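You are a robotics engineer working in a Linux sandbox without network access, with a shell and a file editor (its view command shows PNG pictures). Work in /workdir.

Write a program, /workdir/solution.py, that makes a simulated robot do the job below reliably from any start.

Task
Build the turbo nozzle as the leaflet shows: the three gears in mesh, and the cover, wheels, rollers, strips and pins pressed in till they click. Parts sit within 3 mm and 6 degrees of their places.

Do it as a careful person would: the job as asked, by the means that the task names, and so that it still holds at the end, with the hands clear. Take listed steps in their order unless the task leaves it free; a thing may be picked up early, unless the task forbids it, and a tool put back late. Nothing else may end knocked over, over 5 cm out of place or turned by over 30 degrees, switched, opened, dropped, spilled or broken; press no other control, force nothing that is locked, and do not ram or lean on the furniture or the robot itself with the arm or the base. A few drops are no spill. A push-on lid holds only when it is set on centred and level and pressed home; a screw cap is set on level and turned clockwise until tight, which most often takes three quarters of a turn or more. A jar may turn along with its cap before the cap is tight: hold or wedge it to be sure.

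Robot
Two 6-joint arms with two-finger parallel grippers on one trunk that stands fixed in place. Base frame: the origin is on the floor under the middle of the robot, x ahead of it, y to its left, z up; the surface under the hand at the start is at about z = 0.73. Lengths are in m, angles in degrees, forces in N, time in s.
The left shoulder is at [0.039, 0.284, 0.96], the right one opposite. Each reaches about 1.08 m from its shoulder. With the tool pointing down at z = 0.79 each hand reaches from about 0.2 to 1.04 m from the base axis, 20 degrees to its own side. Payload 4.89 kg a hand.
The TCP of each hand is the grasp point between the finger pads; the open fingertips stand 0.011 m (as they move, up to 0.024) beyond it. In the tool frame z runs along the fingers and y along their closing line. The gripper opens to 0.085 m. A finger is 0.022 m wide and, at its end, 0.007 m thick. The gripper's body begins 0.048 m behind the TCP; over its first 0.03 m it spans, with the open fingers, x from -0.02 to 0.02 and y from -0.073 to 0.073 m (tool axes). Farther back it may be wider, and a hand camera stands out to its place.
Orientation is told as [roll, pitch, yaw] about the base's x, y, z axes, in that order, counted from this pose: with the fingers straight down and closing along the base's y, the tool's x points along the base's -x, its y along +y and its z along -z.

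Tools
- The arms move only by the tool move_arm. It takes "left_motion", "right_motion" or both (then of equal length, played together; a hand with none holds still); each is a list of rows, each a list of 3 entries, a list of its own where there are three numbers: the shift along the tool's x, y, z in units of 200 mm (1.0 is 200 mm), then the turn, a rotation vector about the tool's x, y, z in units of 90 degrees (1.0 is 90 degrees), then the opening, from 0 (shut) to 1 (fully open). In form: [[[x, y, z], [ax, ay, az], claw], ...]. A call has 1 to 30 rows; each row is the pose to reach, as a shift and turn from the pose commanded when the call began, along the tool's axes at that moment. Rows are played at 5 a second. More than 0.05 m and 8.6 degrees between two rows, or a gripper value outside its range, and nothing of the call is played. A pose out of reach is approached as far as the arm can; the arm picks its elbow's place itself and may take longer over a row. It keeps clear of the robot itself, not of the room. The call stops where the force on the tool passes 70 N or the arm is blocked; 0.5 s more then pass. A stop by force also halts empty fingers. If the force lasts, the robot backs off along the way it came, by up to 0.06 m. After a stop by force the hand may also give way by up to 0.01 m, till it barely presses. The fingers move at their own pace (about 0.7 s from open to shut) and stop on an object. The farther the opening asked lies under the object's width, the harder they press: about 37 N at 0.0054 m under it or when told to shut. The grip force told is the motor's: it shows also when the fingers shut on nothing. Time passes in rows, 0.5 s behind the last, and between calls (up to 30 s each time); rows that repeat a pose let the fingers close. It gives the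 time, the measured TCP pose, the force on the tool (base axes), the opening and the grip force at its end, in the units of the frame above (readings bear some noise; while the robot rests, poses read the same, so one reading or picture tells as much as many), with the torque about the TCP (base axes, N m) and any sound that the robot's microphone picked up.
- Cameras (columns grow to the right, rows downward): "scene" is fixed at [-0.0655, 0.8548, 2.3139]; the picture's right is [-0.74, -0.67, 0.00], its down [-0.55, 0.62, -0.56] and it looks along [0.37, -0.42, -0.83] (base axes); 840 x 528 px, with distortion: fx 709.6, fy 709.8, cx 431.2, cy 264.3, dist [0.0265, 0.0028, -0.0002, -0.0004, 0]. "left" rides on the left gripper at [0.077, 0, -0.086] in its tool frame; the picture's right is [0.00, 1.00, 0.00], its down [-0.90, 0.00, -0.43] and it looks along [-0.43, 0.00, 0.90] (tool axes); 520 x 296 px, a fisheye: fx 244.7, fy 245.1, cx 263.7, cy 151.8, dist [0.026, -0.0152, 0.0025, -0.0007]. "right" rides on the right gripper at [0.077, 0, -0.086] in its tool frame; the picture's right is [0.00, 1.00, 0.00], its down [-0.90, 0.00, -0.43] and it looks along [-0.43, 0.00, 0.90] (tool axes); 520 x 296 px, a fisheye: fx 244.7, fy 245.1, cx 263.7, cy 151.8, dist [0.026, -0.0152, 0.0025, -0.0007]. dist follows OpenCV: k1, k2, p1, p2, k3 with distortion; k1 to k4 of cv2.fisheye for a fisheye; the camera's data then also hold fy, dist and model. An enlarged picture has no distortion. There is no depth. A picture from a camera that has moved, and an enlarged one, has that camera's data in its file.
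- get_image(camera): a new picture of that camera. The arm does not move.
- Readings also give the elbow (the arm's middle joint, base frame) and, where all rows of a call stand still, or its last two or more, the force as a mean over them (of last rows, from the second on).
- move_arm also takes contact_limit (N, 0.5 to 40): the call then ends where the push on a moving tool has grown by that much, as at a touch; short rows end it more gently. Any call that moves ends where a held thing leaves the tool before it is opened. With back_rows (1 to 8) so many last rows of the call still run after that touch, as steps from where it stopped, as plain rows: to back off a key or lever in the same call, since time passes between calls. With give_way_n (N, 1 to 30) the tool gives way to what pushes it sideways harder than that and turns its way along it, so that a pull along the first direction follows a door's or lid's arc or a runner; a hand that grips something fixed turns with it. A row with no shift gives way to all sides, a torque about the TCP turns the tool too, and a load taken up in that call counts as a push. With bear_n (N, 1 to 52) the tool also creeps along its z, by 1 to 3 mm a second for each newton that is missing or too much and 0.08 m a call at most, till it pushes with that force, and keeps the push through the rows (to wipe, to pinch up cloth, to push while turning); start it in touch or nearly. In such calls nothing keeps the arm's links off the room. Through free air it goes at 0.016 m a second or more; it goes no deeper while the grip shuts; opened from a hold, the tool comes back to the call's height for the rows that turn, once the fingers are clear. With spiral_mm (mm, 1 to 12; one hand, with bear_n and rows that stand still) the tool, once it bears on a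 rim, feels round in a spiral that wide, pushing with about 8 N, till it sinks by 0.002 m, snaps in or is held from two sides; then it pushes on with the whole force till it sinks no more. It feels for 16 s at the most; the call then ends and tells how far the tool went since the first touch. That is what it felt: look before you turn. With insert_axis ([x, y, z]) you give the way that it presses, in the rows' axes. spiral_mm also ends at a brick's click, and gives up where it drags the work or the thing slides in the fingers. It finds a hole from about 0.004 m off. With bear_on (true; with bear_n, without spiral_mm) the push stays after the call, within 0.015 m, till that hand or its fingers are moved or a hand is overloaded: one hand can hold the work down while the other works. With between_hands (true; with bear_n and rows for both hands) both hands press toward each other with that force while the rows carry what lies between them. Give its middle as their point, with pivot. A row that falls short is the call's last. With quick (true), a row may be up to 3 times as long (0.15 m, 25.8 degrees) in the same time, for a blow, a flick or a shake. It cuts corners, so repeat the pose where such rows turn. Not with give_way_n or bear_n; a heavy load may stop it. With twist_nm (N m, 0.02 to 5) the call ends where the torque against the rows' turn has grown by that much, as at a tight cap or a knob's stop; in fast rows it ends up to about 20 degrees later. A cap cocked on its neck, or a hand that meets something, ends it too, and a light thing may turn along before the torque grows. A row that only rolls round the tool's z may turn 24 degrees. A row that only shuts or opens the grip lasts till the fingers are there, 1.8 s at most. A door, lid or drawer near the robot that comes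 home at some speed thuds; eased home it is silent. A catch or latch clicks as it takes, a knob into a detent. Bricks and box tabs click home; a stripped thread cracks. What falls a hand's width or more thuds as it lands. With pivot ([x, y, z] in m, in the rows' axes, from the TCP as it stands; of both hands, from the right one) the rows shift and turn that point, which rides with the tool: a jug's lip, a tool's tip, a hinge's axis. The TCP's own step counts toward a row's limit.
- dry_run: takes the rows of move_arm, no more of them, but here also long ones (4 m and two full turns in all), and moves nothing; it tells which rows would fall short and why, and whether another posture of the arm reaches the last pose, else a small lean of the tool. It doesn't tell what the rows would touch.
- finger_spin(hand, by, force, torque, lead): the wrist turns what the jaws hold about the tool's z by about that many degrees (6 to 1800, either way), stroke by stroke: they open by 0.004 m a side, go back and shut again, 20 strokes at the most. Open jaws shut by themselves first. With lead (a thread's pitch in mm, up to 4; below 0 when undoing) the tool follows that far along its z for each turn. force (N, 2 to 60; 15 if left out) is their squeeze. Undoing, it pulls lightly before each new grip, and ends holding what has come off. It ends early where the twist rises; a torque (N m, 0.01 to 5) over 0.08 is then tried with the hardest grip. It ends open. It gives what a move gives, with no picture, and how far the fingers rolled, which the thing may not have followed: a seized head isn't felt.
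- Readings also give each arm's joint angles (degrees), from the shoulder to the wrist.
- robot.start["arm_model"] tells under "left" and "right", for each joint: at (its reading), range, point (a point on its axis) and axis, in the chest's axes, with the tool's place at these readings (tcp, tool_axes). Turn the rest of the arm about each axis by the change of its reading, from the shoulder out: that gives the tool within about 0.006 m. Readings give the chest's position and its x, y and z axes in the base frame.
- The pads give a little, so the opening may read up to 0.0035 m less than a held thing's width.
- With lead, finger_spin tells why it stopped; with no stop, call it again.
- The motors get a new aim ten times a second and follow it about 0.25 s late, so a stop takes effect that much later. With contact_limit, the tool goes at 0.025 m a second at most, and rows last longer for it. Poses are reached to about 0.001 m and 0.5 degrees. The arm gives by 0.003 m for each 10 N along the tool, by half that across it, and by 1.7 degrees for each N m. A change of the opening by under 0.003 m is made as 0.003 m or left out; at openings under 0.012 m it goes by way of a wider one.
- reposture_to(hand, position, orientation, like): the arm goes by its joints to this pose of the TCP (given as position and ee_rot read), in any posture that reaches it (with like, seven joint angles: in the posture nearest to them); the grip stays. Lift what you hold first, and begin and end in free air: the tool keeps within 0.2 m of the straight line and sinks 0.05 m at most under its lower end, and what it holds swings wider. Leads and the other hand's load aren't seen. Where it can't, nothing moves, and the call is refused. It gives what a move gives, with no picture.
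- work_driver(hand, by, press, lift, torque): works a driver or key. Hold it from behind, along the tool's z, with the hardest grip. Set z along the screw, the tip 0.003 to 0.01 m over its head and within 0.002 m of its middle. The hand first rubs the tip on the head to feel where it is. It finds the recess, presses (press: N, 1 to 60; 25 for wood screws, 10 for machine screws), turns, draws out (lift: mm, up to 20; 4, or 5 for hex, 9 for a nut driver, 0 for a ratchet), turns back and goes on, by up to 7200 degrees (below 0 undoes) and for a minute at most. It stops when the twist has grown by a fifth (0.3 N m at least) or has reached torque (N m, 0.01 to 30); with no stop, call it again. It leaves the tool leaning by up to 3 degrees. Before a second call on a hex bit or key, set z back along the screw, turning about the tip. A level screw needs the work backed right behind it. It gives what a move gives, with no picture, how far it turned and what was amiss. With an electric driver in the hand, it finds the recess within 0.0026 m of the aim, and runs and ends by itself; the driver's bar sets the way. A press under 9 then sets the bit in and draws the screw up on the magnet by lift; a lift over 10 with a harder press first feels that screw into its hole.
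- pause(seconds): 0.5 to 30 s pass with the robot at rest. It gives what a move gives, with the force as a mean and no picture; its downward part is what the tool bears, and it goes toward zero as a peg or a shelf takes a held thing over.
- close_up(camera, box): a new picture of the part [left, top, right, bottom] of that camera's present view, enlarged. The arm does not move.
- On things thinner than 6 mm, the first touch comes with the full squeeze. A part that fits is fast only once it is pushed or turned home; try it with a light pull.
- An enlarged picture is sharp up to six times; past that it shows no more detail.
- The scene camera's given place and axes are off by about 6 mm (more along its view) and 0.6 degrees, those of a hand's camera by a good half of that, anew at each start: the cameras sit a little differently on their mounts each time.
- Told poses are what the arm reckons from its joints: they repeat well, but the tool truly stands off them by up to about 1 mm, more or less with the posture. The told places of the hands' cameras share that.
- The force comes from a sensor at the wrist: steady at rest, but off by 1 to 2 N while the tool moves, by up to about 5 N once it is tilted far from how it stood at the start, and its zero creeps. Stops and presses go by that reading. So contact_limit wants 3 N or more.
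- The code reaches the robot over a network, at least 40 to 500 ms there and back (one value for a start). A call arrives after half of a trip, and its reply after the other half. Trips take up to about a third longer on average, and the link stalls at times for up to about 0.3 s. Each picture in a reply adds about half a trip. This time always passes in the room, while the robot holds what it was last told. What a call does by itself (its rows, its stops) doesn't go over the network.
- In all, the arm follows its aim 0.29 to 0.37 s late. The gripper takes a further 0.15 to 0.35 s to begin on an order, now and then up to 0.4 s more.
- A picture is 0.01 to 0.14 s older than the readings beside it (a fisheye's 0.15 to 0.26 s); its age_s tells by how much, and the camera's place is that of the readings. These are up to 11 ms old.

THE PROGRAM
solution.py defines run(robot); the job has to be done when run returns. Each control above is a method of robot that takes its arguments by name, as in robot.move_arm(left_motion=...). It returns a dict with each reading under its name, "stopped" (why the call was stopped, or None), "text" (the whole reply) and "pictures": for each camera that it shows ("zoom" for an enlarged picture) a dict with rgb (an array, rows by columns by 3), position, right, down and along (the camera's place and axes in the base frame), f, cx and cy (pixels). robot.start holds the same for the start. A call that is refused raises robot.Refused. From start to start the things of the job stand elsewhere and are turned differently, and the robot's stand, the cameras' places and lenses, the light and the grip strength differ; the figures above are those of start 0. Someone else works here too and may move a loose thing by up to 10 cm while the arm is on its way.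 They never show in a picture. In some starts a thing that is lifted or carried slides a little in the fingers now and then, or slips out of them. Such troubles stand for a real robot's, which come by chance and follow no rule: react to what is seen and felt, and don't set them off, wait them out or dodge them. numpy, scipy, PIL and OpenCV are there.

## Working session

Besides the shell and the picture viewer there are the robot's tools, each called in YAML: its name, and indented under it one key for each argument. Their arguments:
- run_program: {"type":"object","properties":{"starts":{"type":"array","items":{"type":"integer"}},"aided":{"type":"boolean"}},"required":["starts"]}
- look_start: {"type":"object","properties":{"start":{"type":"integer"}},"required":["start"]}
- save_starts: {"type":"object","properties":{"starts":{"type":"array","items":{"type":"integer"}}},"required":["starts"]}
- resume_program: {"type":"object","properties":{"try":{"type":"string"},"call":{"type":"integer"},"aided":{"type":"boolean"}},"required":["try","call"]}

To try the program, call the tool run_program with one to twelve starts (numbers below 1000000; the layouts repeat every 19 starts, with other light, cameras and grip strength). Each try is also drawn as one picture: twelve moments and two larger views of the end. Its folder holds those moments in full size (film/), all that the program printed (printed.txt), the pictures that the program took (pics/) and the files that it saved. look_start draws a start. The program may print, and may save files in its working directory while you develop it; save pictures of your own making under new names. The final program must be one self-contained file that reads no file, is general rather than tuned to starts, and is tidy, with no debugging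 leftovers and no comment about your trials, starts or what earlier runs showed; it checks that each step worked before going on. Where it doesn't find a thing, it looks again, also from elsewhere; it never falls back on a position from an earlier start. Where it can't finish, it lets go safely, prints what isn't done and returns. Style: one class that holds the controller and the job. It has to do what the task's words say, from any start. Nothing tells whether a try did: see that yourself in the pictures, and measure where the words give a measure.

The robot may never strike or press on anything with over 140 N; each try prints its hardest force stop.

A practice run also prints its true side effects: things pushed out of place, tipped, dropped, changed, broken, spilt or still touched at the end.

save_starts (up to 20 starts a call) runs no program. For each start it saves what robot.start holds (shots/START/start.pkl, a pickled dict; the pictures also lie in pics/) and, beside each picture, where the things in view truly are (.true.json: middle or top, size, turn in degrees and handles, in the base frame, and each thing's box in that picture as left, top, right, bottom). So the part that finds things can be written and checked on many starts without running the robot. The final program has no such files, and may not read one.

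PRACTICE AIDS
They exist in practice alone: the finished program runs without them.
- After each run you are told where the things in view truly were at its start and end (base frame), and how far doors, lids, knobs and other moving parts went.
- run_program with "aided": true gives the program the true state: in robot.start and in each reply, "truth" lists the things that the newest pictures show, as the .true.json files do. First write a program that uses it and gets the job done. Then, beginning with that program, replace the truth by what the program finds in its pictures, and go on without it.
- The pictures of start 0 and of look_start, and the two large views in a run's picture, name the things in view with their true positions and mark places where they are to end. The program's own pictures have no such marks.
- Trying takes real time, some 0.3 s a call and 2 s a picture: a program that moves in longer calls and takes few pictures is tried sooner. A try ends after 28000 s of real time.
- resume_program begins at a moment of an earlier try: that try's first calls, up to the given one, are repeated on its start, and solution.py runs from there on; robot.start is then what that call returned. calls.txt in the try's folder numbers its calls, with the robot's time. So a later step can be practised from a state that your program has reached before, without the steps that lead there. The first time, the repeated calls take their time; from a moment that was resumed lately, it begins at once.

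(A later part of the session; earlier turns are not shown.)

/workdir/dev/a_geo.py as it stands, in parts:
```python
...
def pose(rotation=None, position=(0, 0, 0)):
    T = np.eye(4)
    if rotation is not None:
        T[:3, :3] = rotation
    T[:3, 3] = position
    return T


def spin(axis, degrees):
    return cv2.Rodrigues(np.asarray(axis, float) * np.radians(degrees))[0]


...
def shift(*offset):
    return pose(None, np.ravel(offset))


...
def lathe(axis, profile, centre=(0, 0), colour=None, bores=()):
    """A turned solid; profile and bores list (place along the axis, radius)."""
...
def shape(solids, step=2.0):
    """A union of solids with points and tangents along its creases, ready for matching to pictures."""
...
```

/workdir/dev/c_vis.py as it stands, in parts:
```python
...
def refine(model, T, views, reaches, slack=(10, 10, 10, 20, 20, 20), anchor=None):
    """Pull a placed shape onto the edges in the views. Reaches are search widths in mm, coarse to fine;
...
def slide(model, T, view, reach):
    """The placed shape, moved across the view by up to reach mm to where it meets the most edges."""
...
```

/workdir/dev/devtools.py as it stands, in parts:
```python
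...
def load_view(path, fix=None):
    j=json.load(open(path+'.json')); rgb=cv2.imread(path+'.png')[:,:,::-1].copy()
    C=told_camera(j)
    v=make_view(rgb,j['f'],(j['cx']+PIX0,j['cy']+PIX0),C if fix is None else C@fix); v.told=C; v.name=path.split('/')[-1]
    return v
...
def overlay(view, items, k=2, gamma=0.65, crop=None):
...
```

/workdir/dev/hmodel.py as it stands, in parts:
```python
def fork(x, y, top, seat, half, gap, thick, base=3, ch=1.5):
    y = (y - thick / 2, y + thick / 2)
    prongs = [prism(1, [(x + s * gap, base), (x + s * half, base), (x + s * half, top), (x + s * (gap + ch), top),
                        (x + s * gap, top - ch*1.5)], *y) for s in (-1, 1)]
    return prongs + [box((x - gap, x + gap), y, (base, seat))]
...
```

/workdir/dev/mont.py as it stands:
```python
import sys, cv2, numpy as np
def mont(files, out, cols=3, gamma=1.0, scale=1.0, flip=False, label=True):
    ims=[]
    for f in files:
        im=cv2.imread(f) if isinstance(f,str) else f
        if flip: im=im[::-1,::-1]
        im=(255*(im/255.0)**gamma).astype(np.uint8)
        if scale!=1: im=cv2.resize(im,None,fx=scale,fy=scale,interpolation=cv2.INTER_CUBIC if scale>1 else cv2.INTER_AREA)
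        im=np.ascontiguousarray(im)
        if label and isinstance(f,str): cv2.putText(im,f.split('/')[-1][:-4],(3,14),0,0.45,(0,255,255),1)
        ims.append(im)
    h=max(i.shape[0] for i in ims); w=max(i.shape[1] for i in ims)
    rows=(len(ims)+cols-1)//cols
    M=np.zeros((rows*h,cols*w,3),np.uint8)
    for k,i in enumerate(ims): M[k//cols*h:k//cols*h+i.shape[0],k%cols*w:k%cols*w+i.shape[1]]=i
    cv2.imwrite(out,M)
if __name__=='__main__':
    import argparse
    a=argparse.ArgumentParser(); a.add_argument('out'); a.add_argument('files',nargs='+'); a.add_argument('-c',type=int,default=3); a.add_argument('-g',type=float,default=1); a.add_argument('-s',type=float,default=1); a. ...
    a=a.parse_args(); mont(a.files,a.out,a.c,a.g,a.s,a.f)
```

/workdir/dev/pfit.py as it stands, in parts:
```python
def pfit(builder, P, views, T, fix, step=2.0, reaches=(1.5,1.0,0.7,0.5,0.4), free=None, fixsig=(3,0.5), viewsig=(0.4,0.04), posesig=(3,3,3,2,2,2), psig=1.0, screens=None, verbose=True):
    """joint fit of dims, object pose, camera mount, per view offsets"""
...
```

View /workdir/pics/a.png

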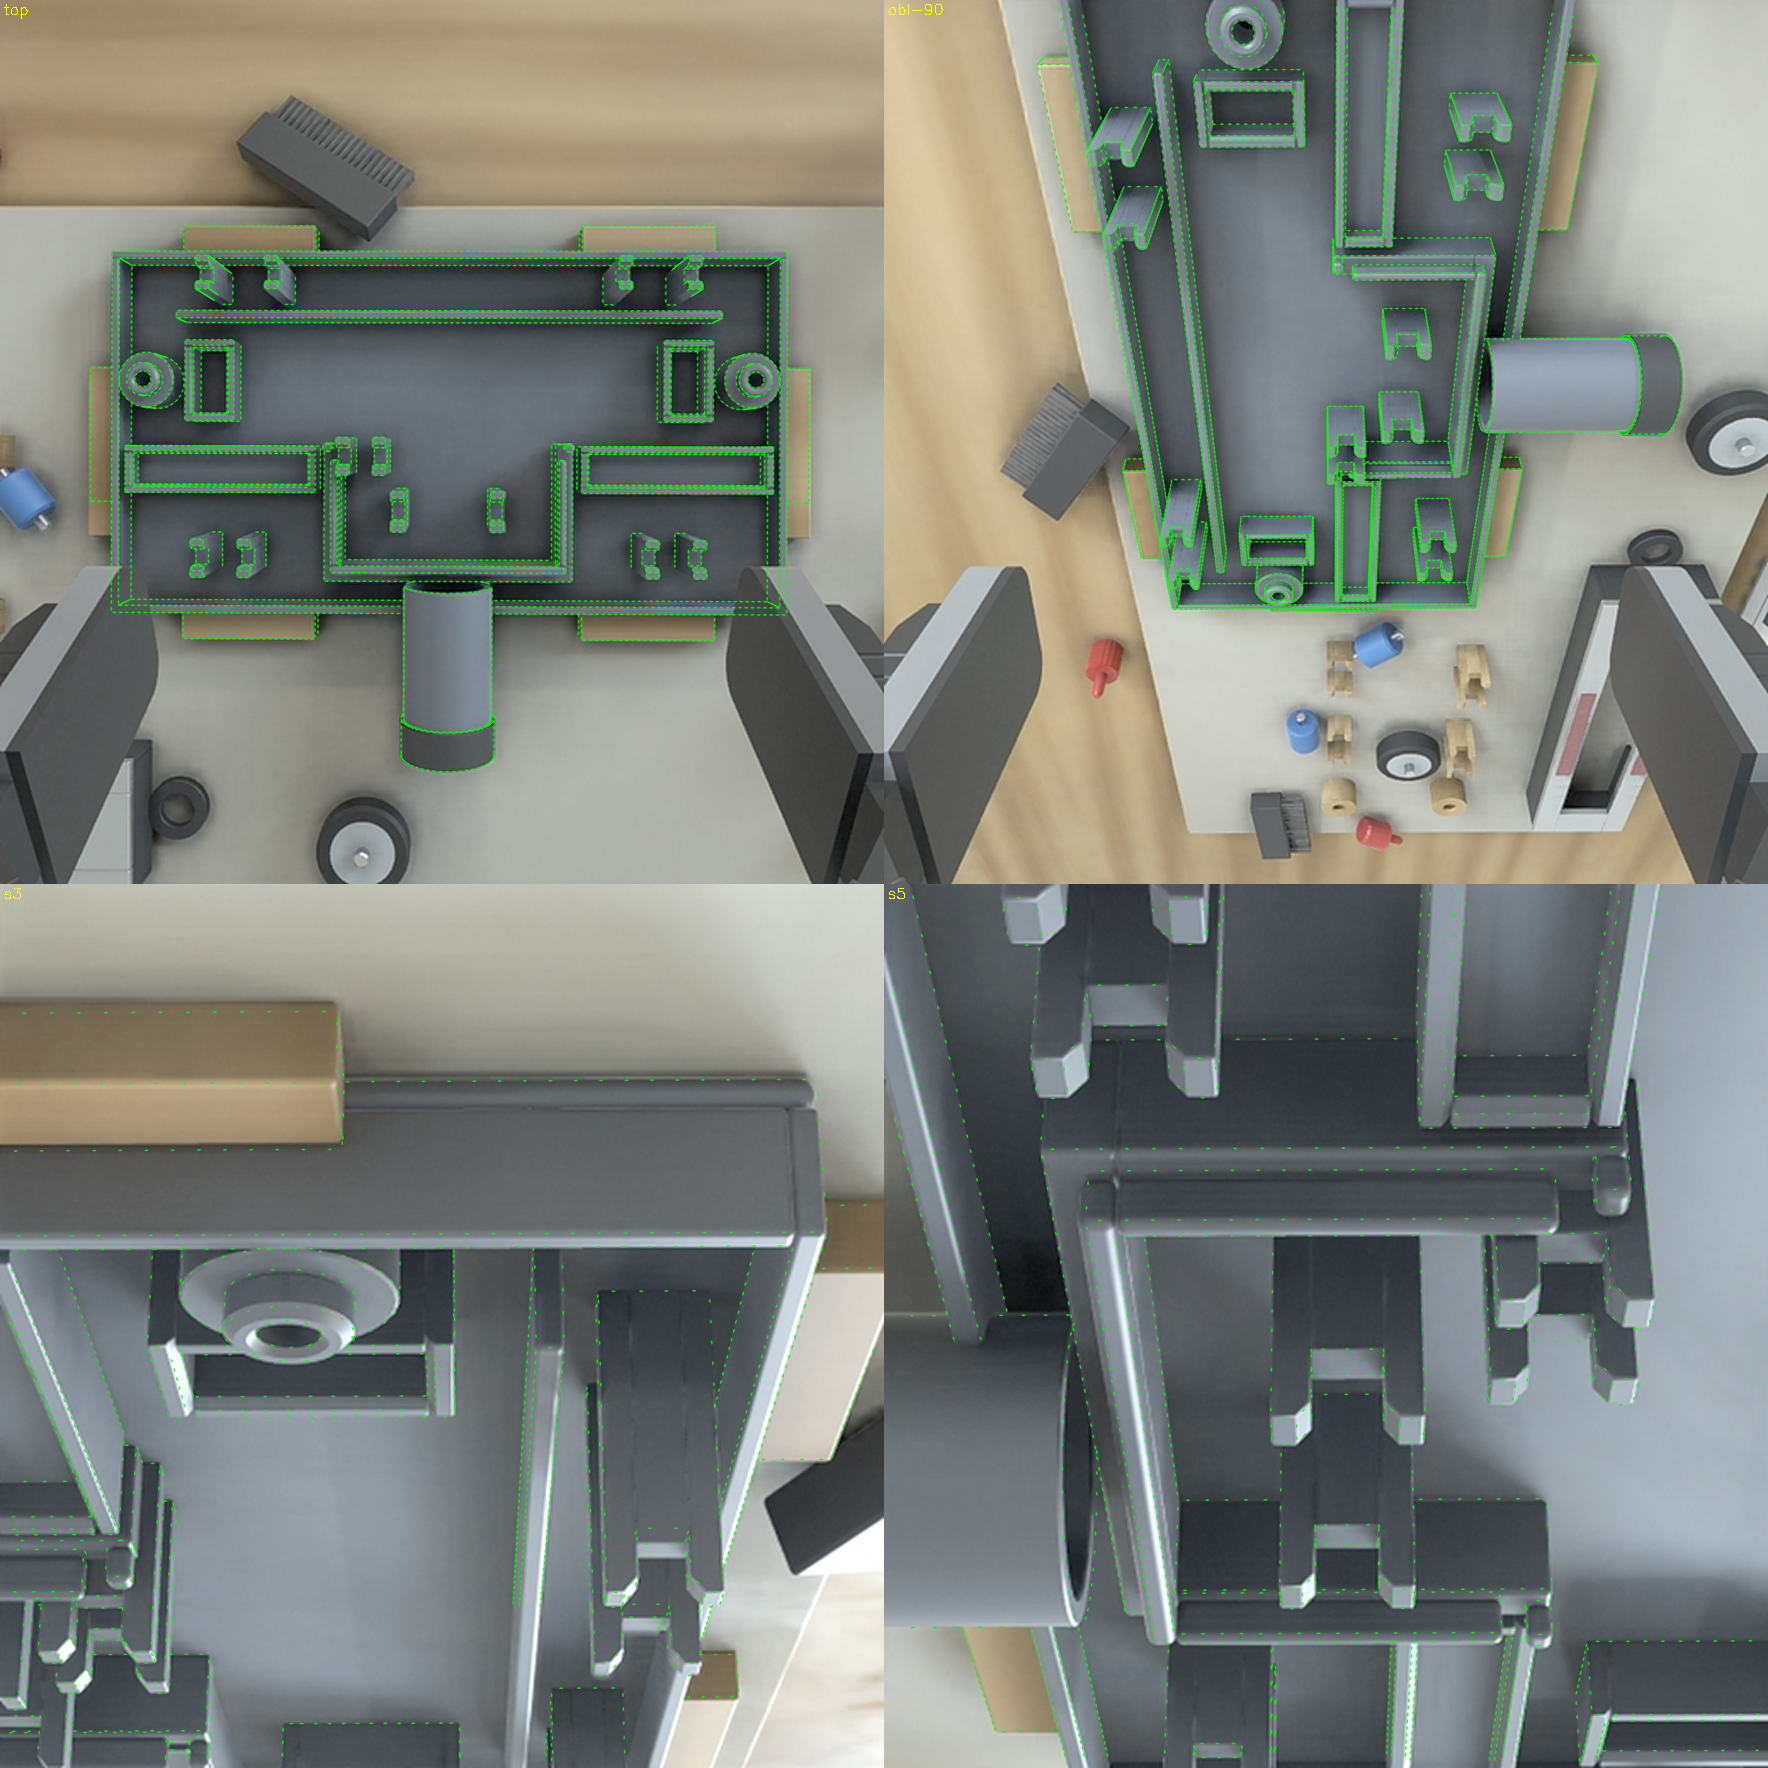

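```bash
cd /workdir; cat > dev/pmodel.py <<'EOF'
def rod(r,a,b,c=0.6,col=None): return lathe(1,[(a,r-c),(a+c,r),(b-c,r),(b,r-c)],colour=col)
def m_wheel(P):
    p=Record(**P); return [lathe(1,[(-p.h,p.r-p.c),(-p.h+p.c2,p.r),(p.h-p.c2,p.r),(p.h,p.r-p.c)],bores=[(-p.h,p.hub),(p.h,p.hub)]),rod(p.ar,-p.al,p.al,p.ac)]
def m_roller(P):
    p=Record(**P); return [lathe(1,[(-p.h,p.r-p.c),(-p.h+p.c2,p.r),(p.h-p.c2,p.r),(p.h,p.r-p.c)]),rod(p.ar,-p.al,p.al,p.ac)]
def m_pin(P):
    p=Record(**P); return [lathe(2,[(0,p.r),(p.h-p.c2,p.r),(p.h,p.r-p.c)]),lathe(2,[(-p.l,p.tr),(-p.l+p.tl,p.ar),(0,p.ar)])]
def m_strip(P):
    p=Record(**P); return [box((-p.hx,p.hx),(-p.hy,p.hy),(0,p.h)),box((-p.bx,p.bx),(-p.by,p.by),(p.h,p.bh))]
def m_block(P):
    p=Record(**P); return fork(0,0,p.h,p.seat,p.hx,p.gap,p.t,0,p.ch)
def m_idler(P):
    p=Record(**P); return [lathe(1,[(-p.h,p.r),(p.h,p.r)]),rod(p.ar,-p.al,p.al)]
def m_turb(P):
    p=Record(**P); return [lathe(1,[(-p.h,p.r),(p.h,p.r)]),rod(p.ar,p.g1,p.al),lathe(1,[(p.g0,p.gr),(p.g1,p.gr)])]
def m_brush(P):
    p=Record(**P); return [lathe(1,[(-p.h,p.r),(p.h,p.r)]),rod(p.ar,-p.al,p.al),lathe(1,[(p.g0,p.gr),(p.g1,p.gr)]),lathe(1,[(-p.ch,p.cr),(p.ch,p.cr)])]
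def m_cover(P):
    p=Record(**P); return [box((-p.hx,p.hx),(-p.hy,p.hy),(p.h-p.t,p.h)),box((p.hx-p.t,p.hx),(-p.hy,p.hy),(0,p.h-p.t))]+[box((-p.hx,p.hx-p.t),(s*p.hy,s*(p.hy-p.t)),(0,p.h-p.t)) for s in (-1,1)]
def m_sole(P):
    p=Record(**P); S=[box((-p.hx,-p.hx+p.w),(-p.hy,p.hy),(0,p.h-p.t))]
    for s in (-1,1):
        S+=[box((s*p.wx,s*p.hx),(-p.hy,p.hy),(p.h-p.t,p.h)),box((-p.wx,p.wx),(s*p.wy,s*p.hy),(p.h-p.t,p.h)),
            box((-p.hx+p.w,p.hx-p.w),(s*p.hy,s*(p.hy-p.w)),(0,p.h-p.t)),box((p.hx-p.w,p.hx),(s*p.cut,s*p.hy),(0,p.h-p.t)),
            lathe(2,[(0,p.R),(p.rh,p.R)],(0,s*p.ry),bores=[(p.rh,p.ri)]),box((s*p.sx0,s*p.sx1),(-p.sy,p.sy),(p.h,p.h+p.sh))]
    return S
EOF
cat > dev/t3.py <<'EOF'
import sys,time,pickle
for f in ('a_geo','c_vis','devtools','hmodel','pfit','pmodel'): exec(open('/workdir/dev/%s.py'%f).read())
from mont import mont
_,_,fixR=pickle.load(open('dev/h.pkl','rb'))
def V(n,fix): return [load_view(f[:-4],fix) for f in sorted(glob.glob('runs/006_start0/%s_*.png'%n))]
ims=[]
def go(n,b,P,T,fix,fs,step=1.0,extra=(),**kw):
    vs=V(n,fix)+list(extra); M=shape(b(P),step)
    if fs[0]<1: T=refine(M,T,vs,(2,1.5,1),slack=(2,2,2,4,4,4)).T
    print(n); P,T,fix,offs=pfit(b,P,vs,T,fix,step,fixsig=fs,viewsig=(0.3,0.03),**kw)
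    M=shape(b(P),step); ims.extend(overlay(v,[(M,T)],0.9) for v in vs[:4]); return fix
Rz=lambda a: spin(Z,a)
s=(0.3,0.01)
go('wheel',m_wheel,dict(h=6,r=19,c=1.5,c2=1.5,hub=13,ar=3,al=11.5,ac=0.6),pose(spin(X,90),(661,-240,753.5)),fixR,s)
go('roller',m_roller,dict(h=10,r=9,c=1.5,c2=1.5,ar=2.5,al=15.5,ac=0.6),pose(Rz(5),(599,-217,751)),fixR,s)
R=Rz(148)@spin(Y,90)
go('pin',m_pin,dict(r=9,h=18,c=1.5,c2=1.5,l=14,tr=1.5,tl=2.5,ar=3),pose(R,np.array([649,-344,751])-R@[0,0,2]),fixR,s)
R=Rz(4)@spin(Y,90)
go('strip',m_strip,dict(hx=6,hy=35,h=20,bx=3,by=33,bh=34),pose(R,np.array([582,-337,748])-R@[0,0,17]),fixR,s)
mont(ims,'pics/a.png',4); ims=[]
go('sole',m_sole,dict(hx=28,hy=110.5,h=25.5,t=3,w=3,wx=15,wy=88,cut=55,R=12.5,ri=7,rh=4,ry=122,sx0=18,sx1=25,sy=40,sh=0.5),shift(770,-195,742),fixR,s,step=2,extra=V('soleend',fixR))
ims.extend(overlay(v,[],0.9) for v in []) 
mont(ims,'pics/b.png',4)
EOF
python3 dev/t3.py
```

```text
wheel
h=6.07, r=19.05, c=1.51, c2=1.55, hub=13.05, ar=2.99, al=11.60, ac=0.63
pose [ 661.88 -240.22  752.37] [8.993e+01 2.000e-02 2.000e-02] fix [ 1.439  2.672 -5.28   0.19  -0.294  0.041]
roller
h=10.07, r=8.99, c=1.18, c2=1.23, ar=2.51, al=15.60, ac=0.64
pose [ 600.08 -217.68  749.95] [-0.09 -0.01  4.99] fix [ 1.213  2.774 -5.28   0.189 -0.295  0.041]
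pin
r=8.85, h=18.13, c=1.53, c2=1.54, l=14.04, tr=1.60, tl=1.85, ar=2.86
pose [ 651.98 -345.08  750.2 ] [-109.1    31.55  108.92] fix [ 1.357  2.826 -5.278  0.189 -0.295  0.041]
strip
hx=5.45, hy=34.97, h=20.08, bx=2.91, by=32.77, bh=34.04
pose [ 565.91 -337.91  747.32] [-2.76 89.58  2.64] fix [ 1.243  2.844 -5.283  0.189 -0.295  0.041]
sole
hx=28.02, hy=109.95, h=25.28, t=3.21, w=2.94, wx=15.05, wy=87.90, cut=55.00(?), R=12.53, ri=7.04, rh=4.32, ry=122.00, sx0=17.54, sx1=25.47, sy=40.01, sh=0.65
pose [ 770.86 -195.6   741.39] [-0.03 -0.11 -0.03] fix [ 1.244  2.649 -5.167  0.19  -0.295  0.042]
```

View /workdir/pics/a.png

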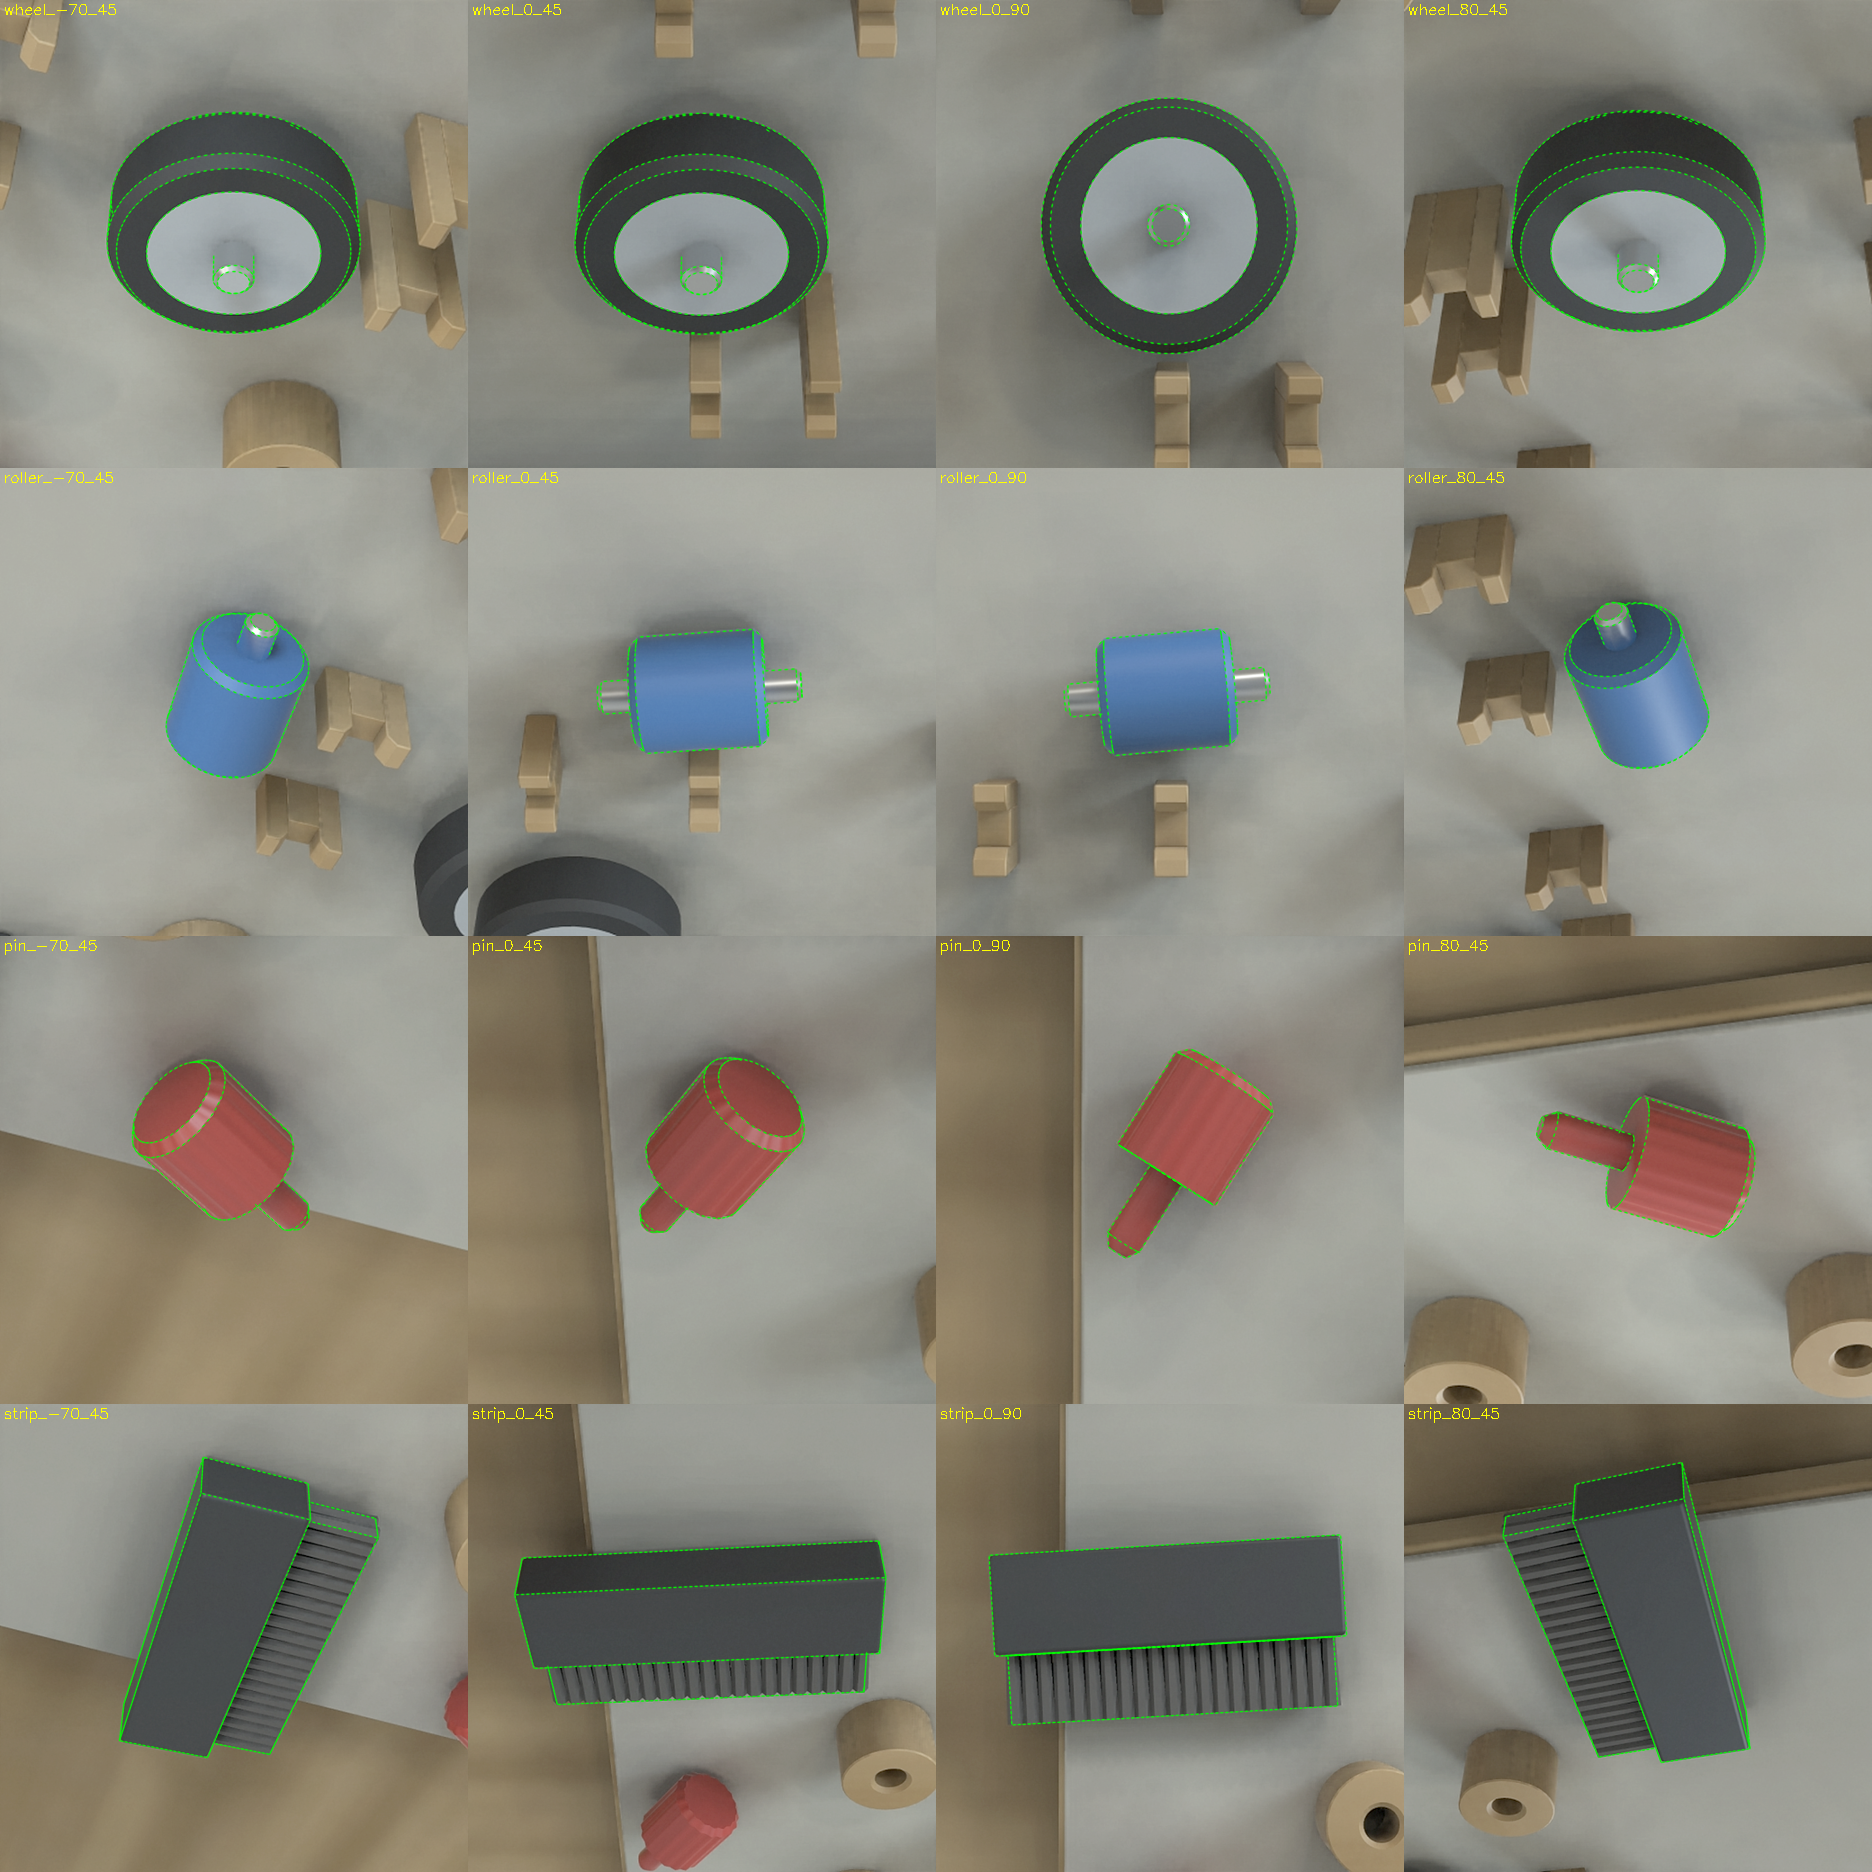

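```bash
cd /workdir; cat > dev/t4.py <<'EOF'
import sys,time,pickle
for f in ('a_geo','c_vis','devtools','hmodel','pfit','pmodel'): exec(open('/workdir/dev/%s.py'%f).read())
from mont import mont
def V(n,fix): return [load_view(f[:-4],fix) for f in sorted(glob.glob('runs/006_start0/%s_*.png'%n))]
Rz=lambda a: spin(Z,a)
# rough left mount from per view fits
meas=[]
for n,b,P,T in (('block',m_block,dict(h=34,seat=18,hx=13,gap=4.3,t=13,ch=1.5),pose(Rz(36),(587,433,742))),('idler',m_idler,dict(h=4,r=12.5,ar=3,al=9.5),pose(Rz(26),(654,344,755)))):
    M=shape(b(P),1)
    for v in V(n,None):
        T1=slide(M,T,v,8); r=refine(M,T1,[v],(1.5,1,0.5),slack=(3,3,3,1,1,1)); 
        d=v.camera[:3,:3].T@(T[:3,3]-r.T[:3,3]); print(v.name,np.round(d,1),r.share); meas.append(d)
fix=shift(np.median(meas,0))
ims=[]
def go(n,b,P,T,fix,fs,step=1.0,extra=(),**kw):
    vs=V(n,fix)+list(extra); M=shape(b(P),step)
    T=refine(M,T,vs,(2,1.5,1),slack=(2,2,2,4,4,4)).T
    print(n); P,T,fix,offs=pfit(b,P,vs,T,fix,step,fixsig=fs,viewsig=(0.4,0.03),**kw)
    M=shape(b(P),step); ims.extend(overlay(v,[(M,T)],0.9) for v in vs[:4]); return fix
fix=go('block',m_block,dict(h=34,seat=18,hx=13,gap=4.3,t=13,ch=1.5),pose(Rz(36),(587,433,742)),fix,(2,0.3))
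s=(0.5,0.1)
go('idler',m_idler,dict(h=4,r=12.5,ar=3,al=9.5),pose(Rz(26),(654,344,755)),fix,s)
go('turb',m_turb,dict(h=16,r=20,ar=3.5,al=22.5,g0=-38,g1=-30,gr=7.5),shift(690,255,764),fix,s)
R=Rz(257)@spin(X,9)
T=pose(R,np.array([511,261,755])-R@[0,0,16.5])
go('cover',m_cover,dict(hx=26,hy=50,h=33,t=2.5),T,fix,s,step=2,reaches=(2,2,1.5,1,0.7,0.5))
mont(ims,'pics/a.png',4); ims=[]
go('brush',m_brush,dict(h=87,r=13,ar=4,al=103,g0=-38,g1=-30,gr=16.5,ch=90,cr=8),pose(Rz(12),(925,405,746)),fix,s,step=2,reaches=(2,2,1.5,1,0.7,0.5))
pickle.dump(fix,open('dev/fixL.pkl','wb'))
mont(ims,'pics/b.png',2,scale=2)
EOF
python3 dev/t4.py
```

```text
block_-80_45 [ 1.2 -0.8  2.9] 0.8749489318668762
block_0_45 [ 0.8 -0.2  3. ] 0.8797467949493156
block_0_90 [ 0.5 -0.3  3. ] 0.8929893775950801
block_70_45 [-0.4 -0.1  3.4] 0.8106856518103366
idler_-80_45 [ 0.8 -1.1  2.3] 0.6295841311015113
idler_0_45 [ 0.5 -0.3  2.4] 0.7250326039066258
idler_0_90 [ 1.2 -0.4  4.4] 0.8117256158377332
idler_70_45 [-0.6 -0.1  2.2] 0.6742901500038434
block
h=34.09(?), seat=17.94, hx=13.05, gap=4.44, t=12.92, ch=1.37
pose [586.18 432.62 741.41] [-1.00e-02 -2.20e-01  3.63e+01] fix [ 0.181 -1.154  3.062 -0.015  0.023  0.042]
idler
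h=4.05, r=12.27, ar=3.00, al=9.58
pose [653.25 343.33 754.42] [-1.100e-01 -1.000e-02  2.603e+01] fix [ 0.056 -1.2    3.065 -0.006  0.009  0.046]
turb
h=15.62, r=19.97, ar=3.52, al=23.15, g0=-38.17, g1=-30.12, gr=7.17
pose [688.95 254.39 763.69] [-0.05 -6.95  0.02] fix [ 0.163 -1.232  3.083 -0.031  0.023  0.042]
cover
hx=26.00, hy=50.14, h=32.36, t=2.88
pose [511.99 258.77 738.58] [   0.48  -10.23 -103.1 ] fix [ 0.307 -1.193  3.045 -0.017  0.04   0.039]
brush
h=86.37(?), r=12.21, ar=3.92(?), al=103.16(?), g0=-38.07(?), g1=-29.41(?), gr=16.76(?), ch=89.79(?), cr=7.87(?)
pose [923.63 404.79 746.22] [-1.01 -0.1  11.66] fix [ 0.181 -1.138  2.99  -0.018  0.024  0.042]
```

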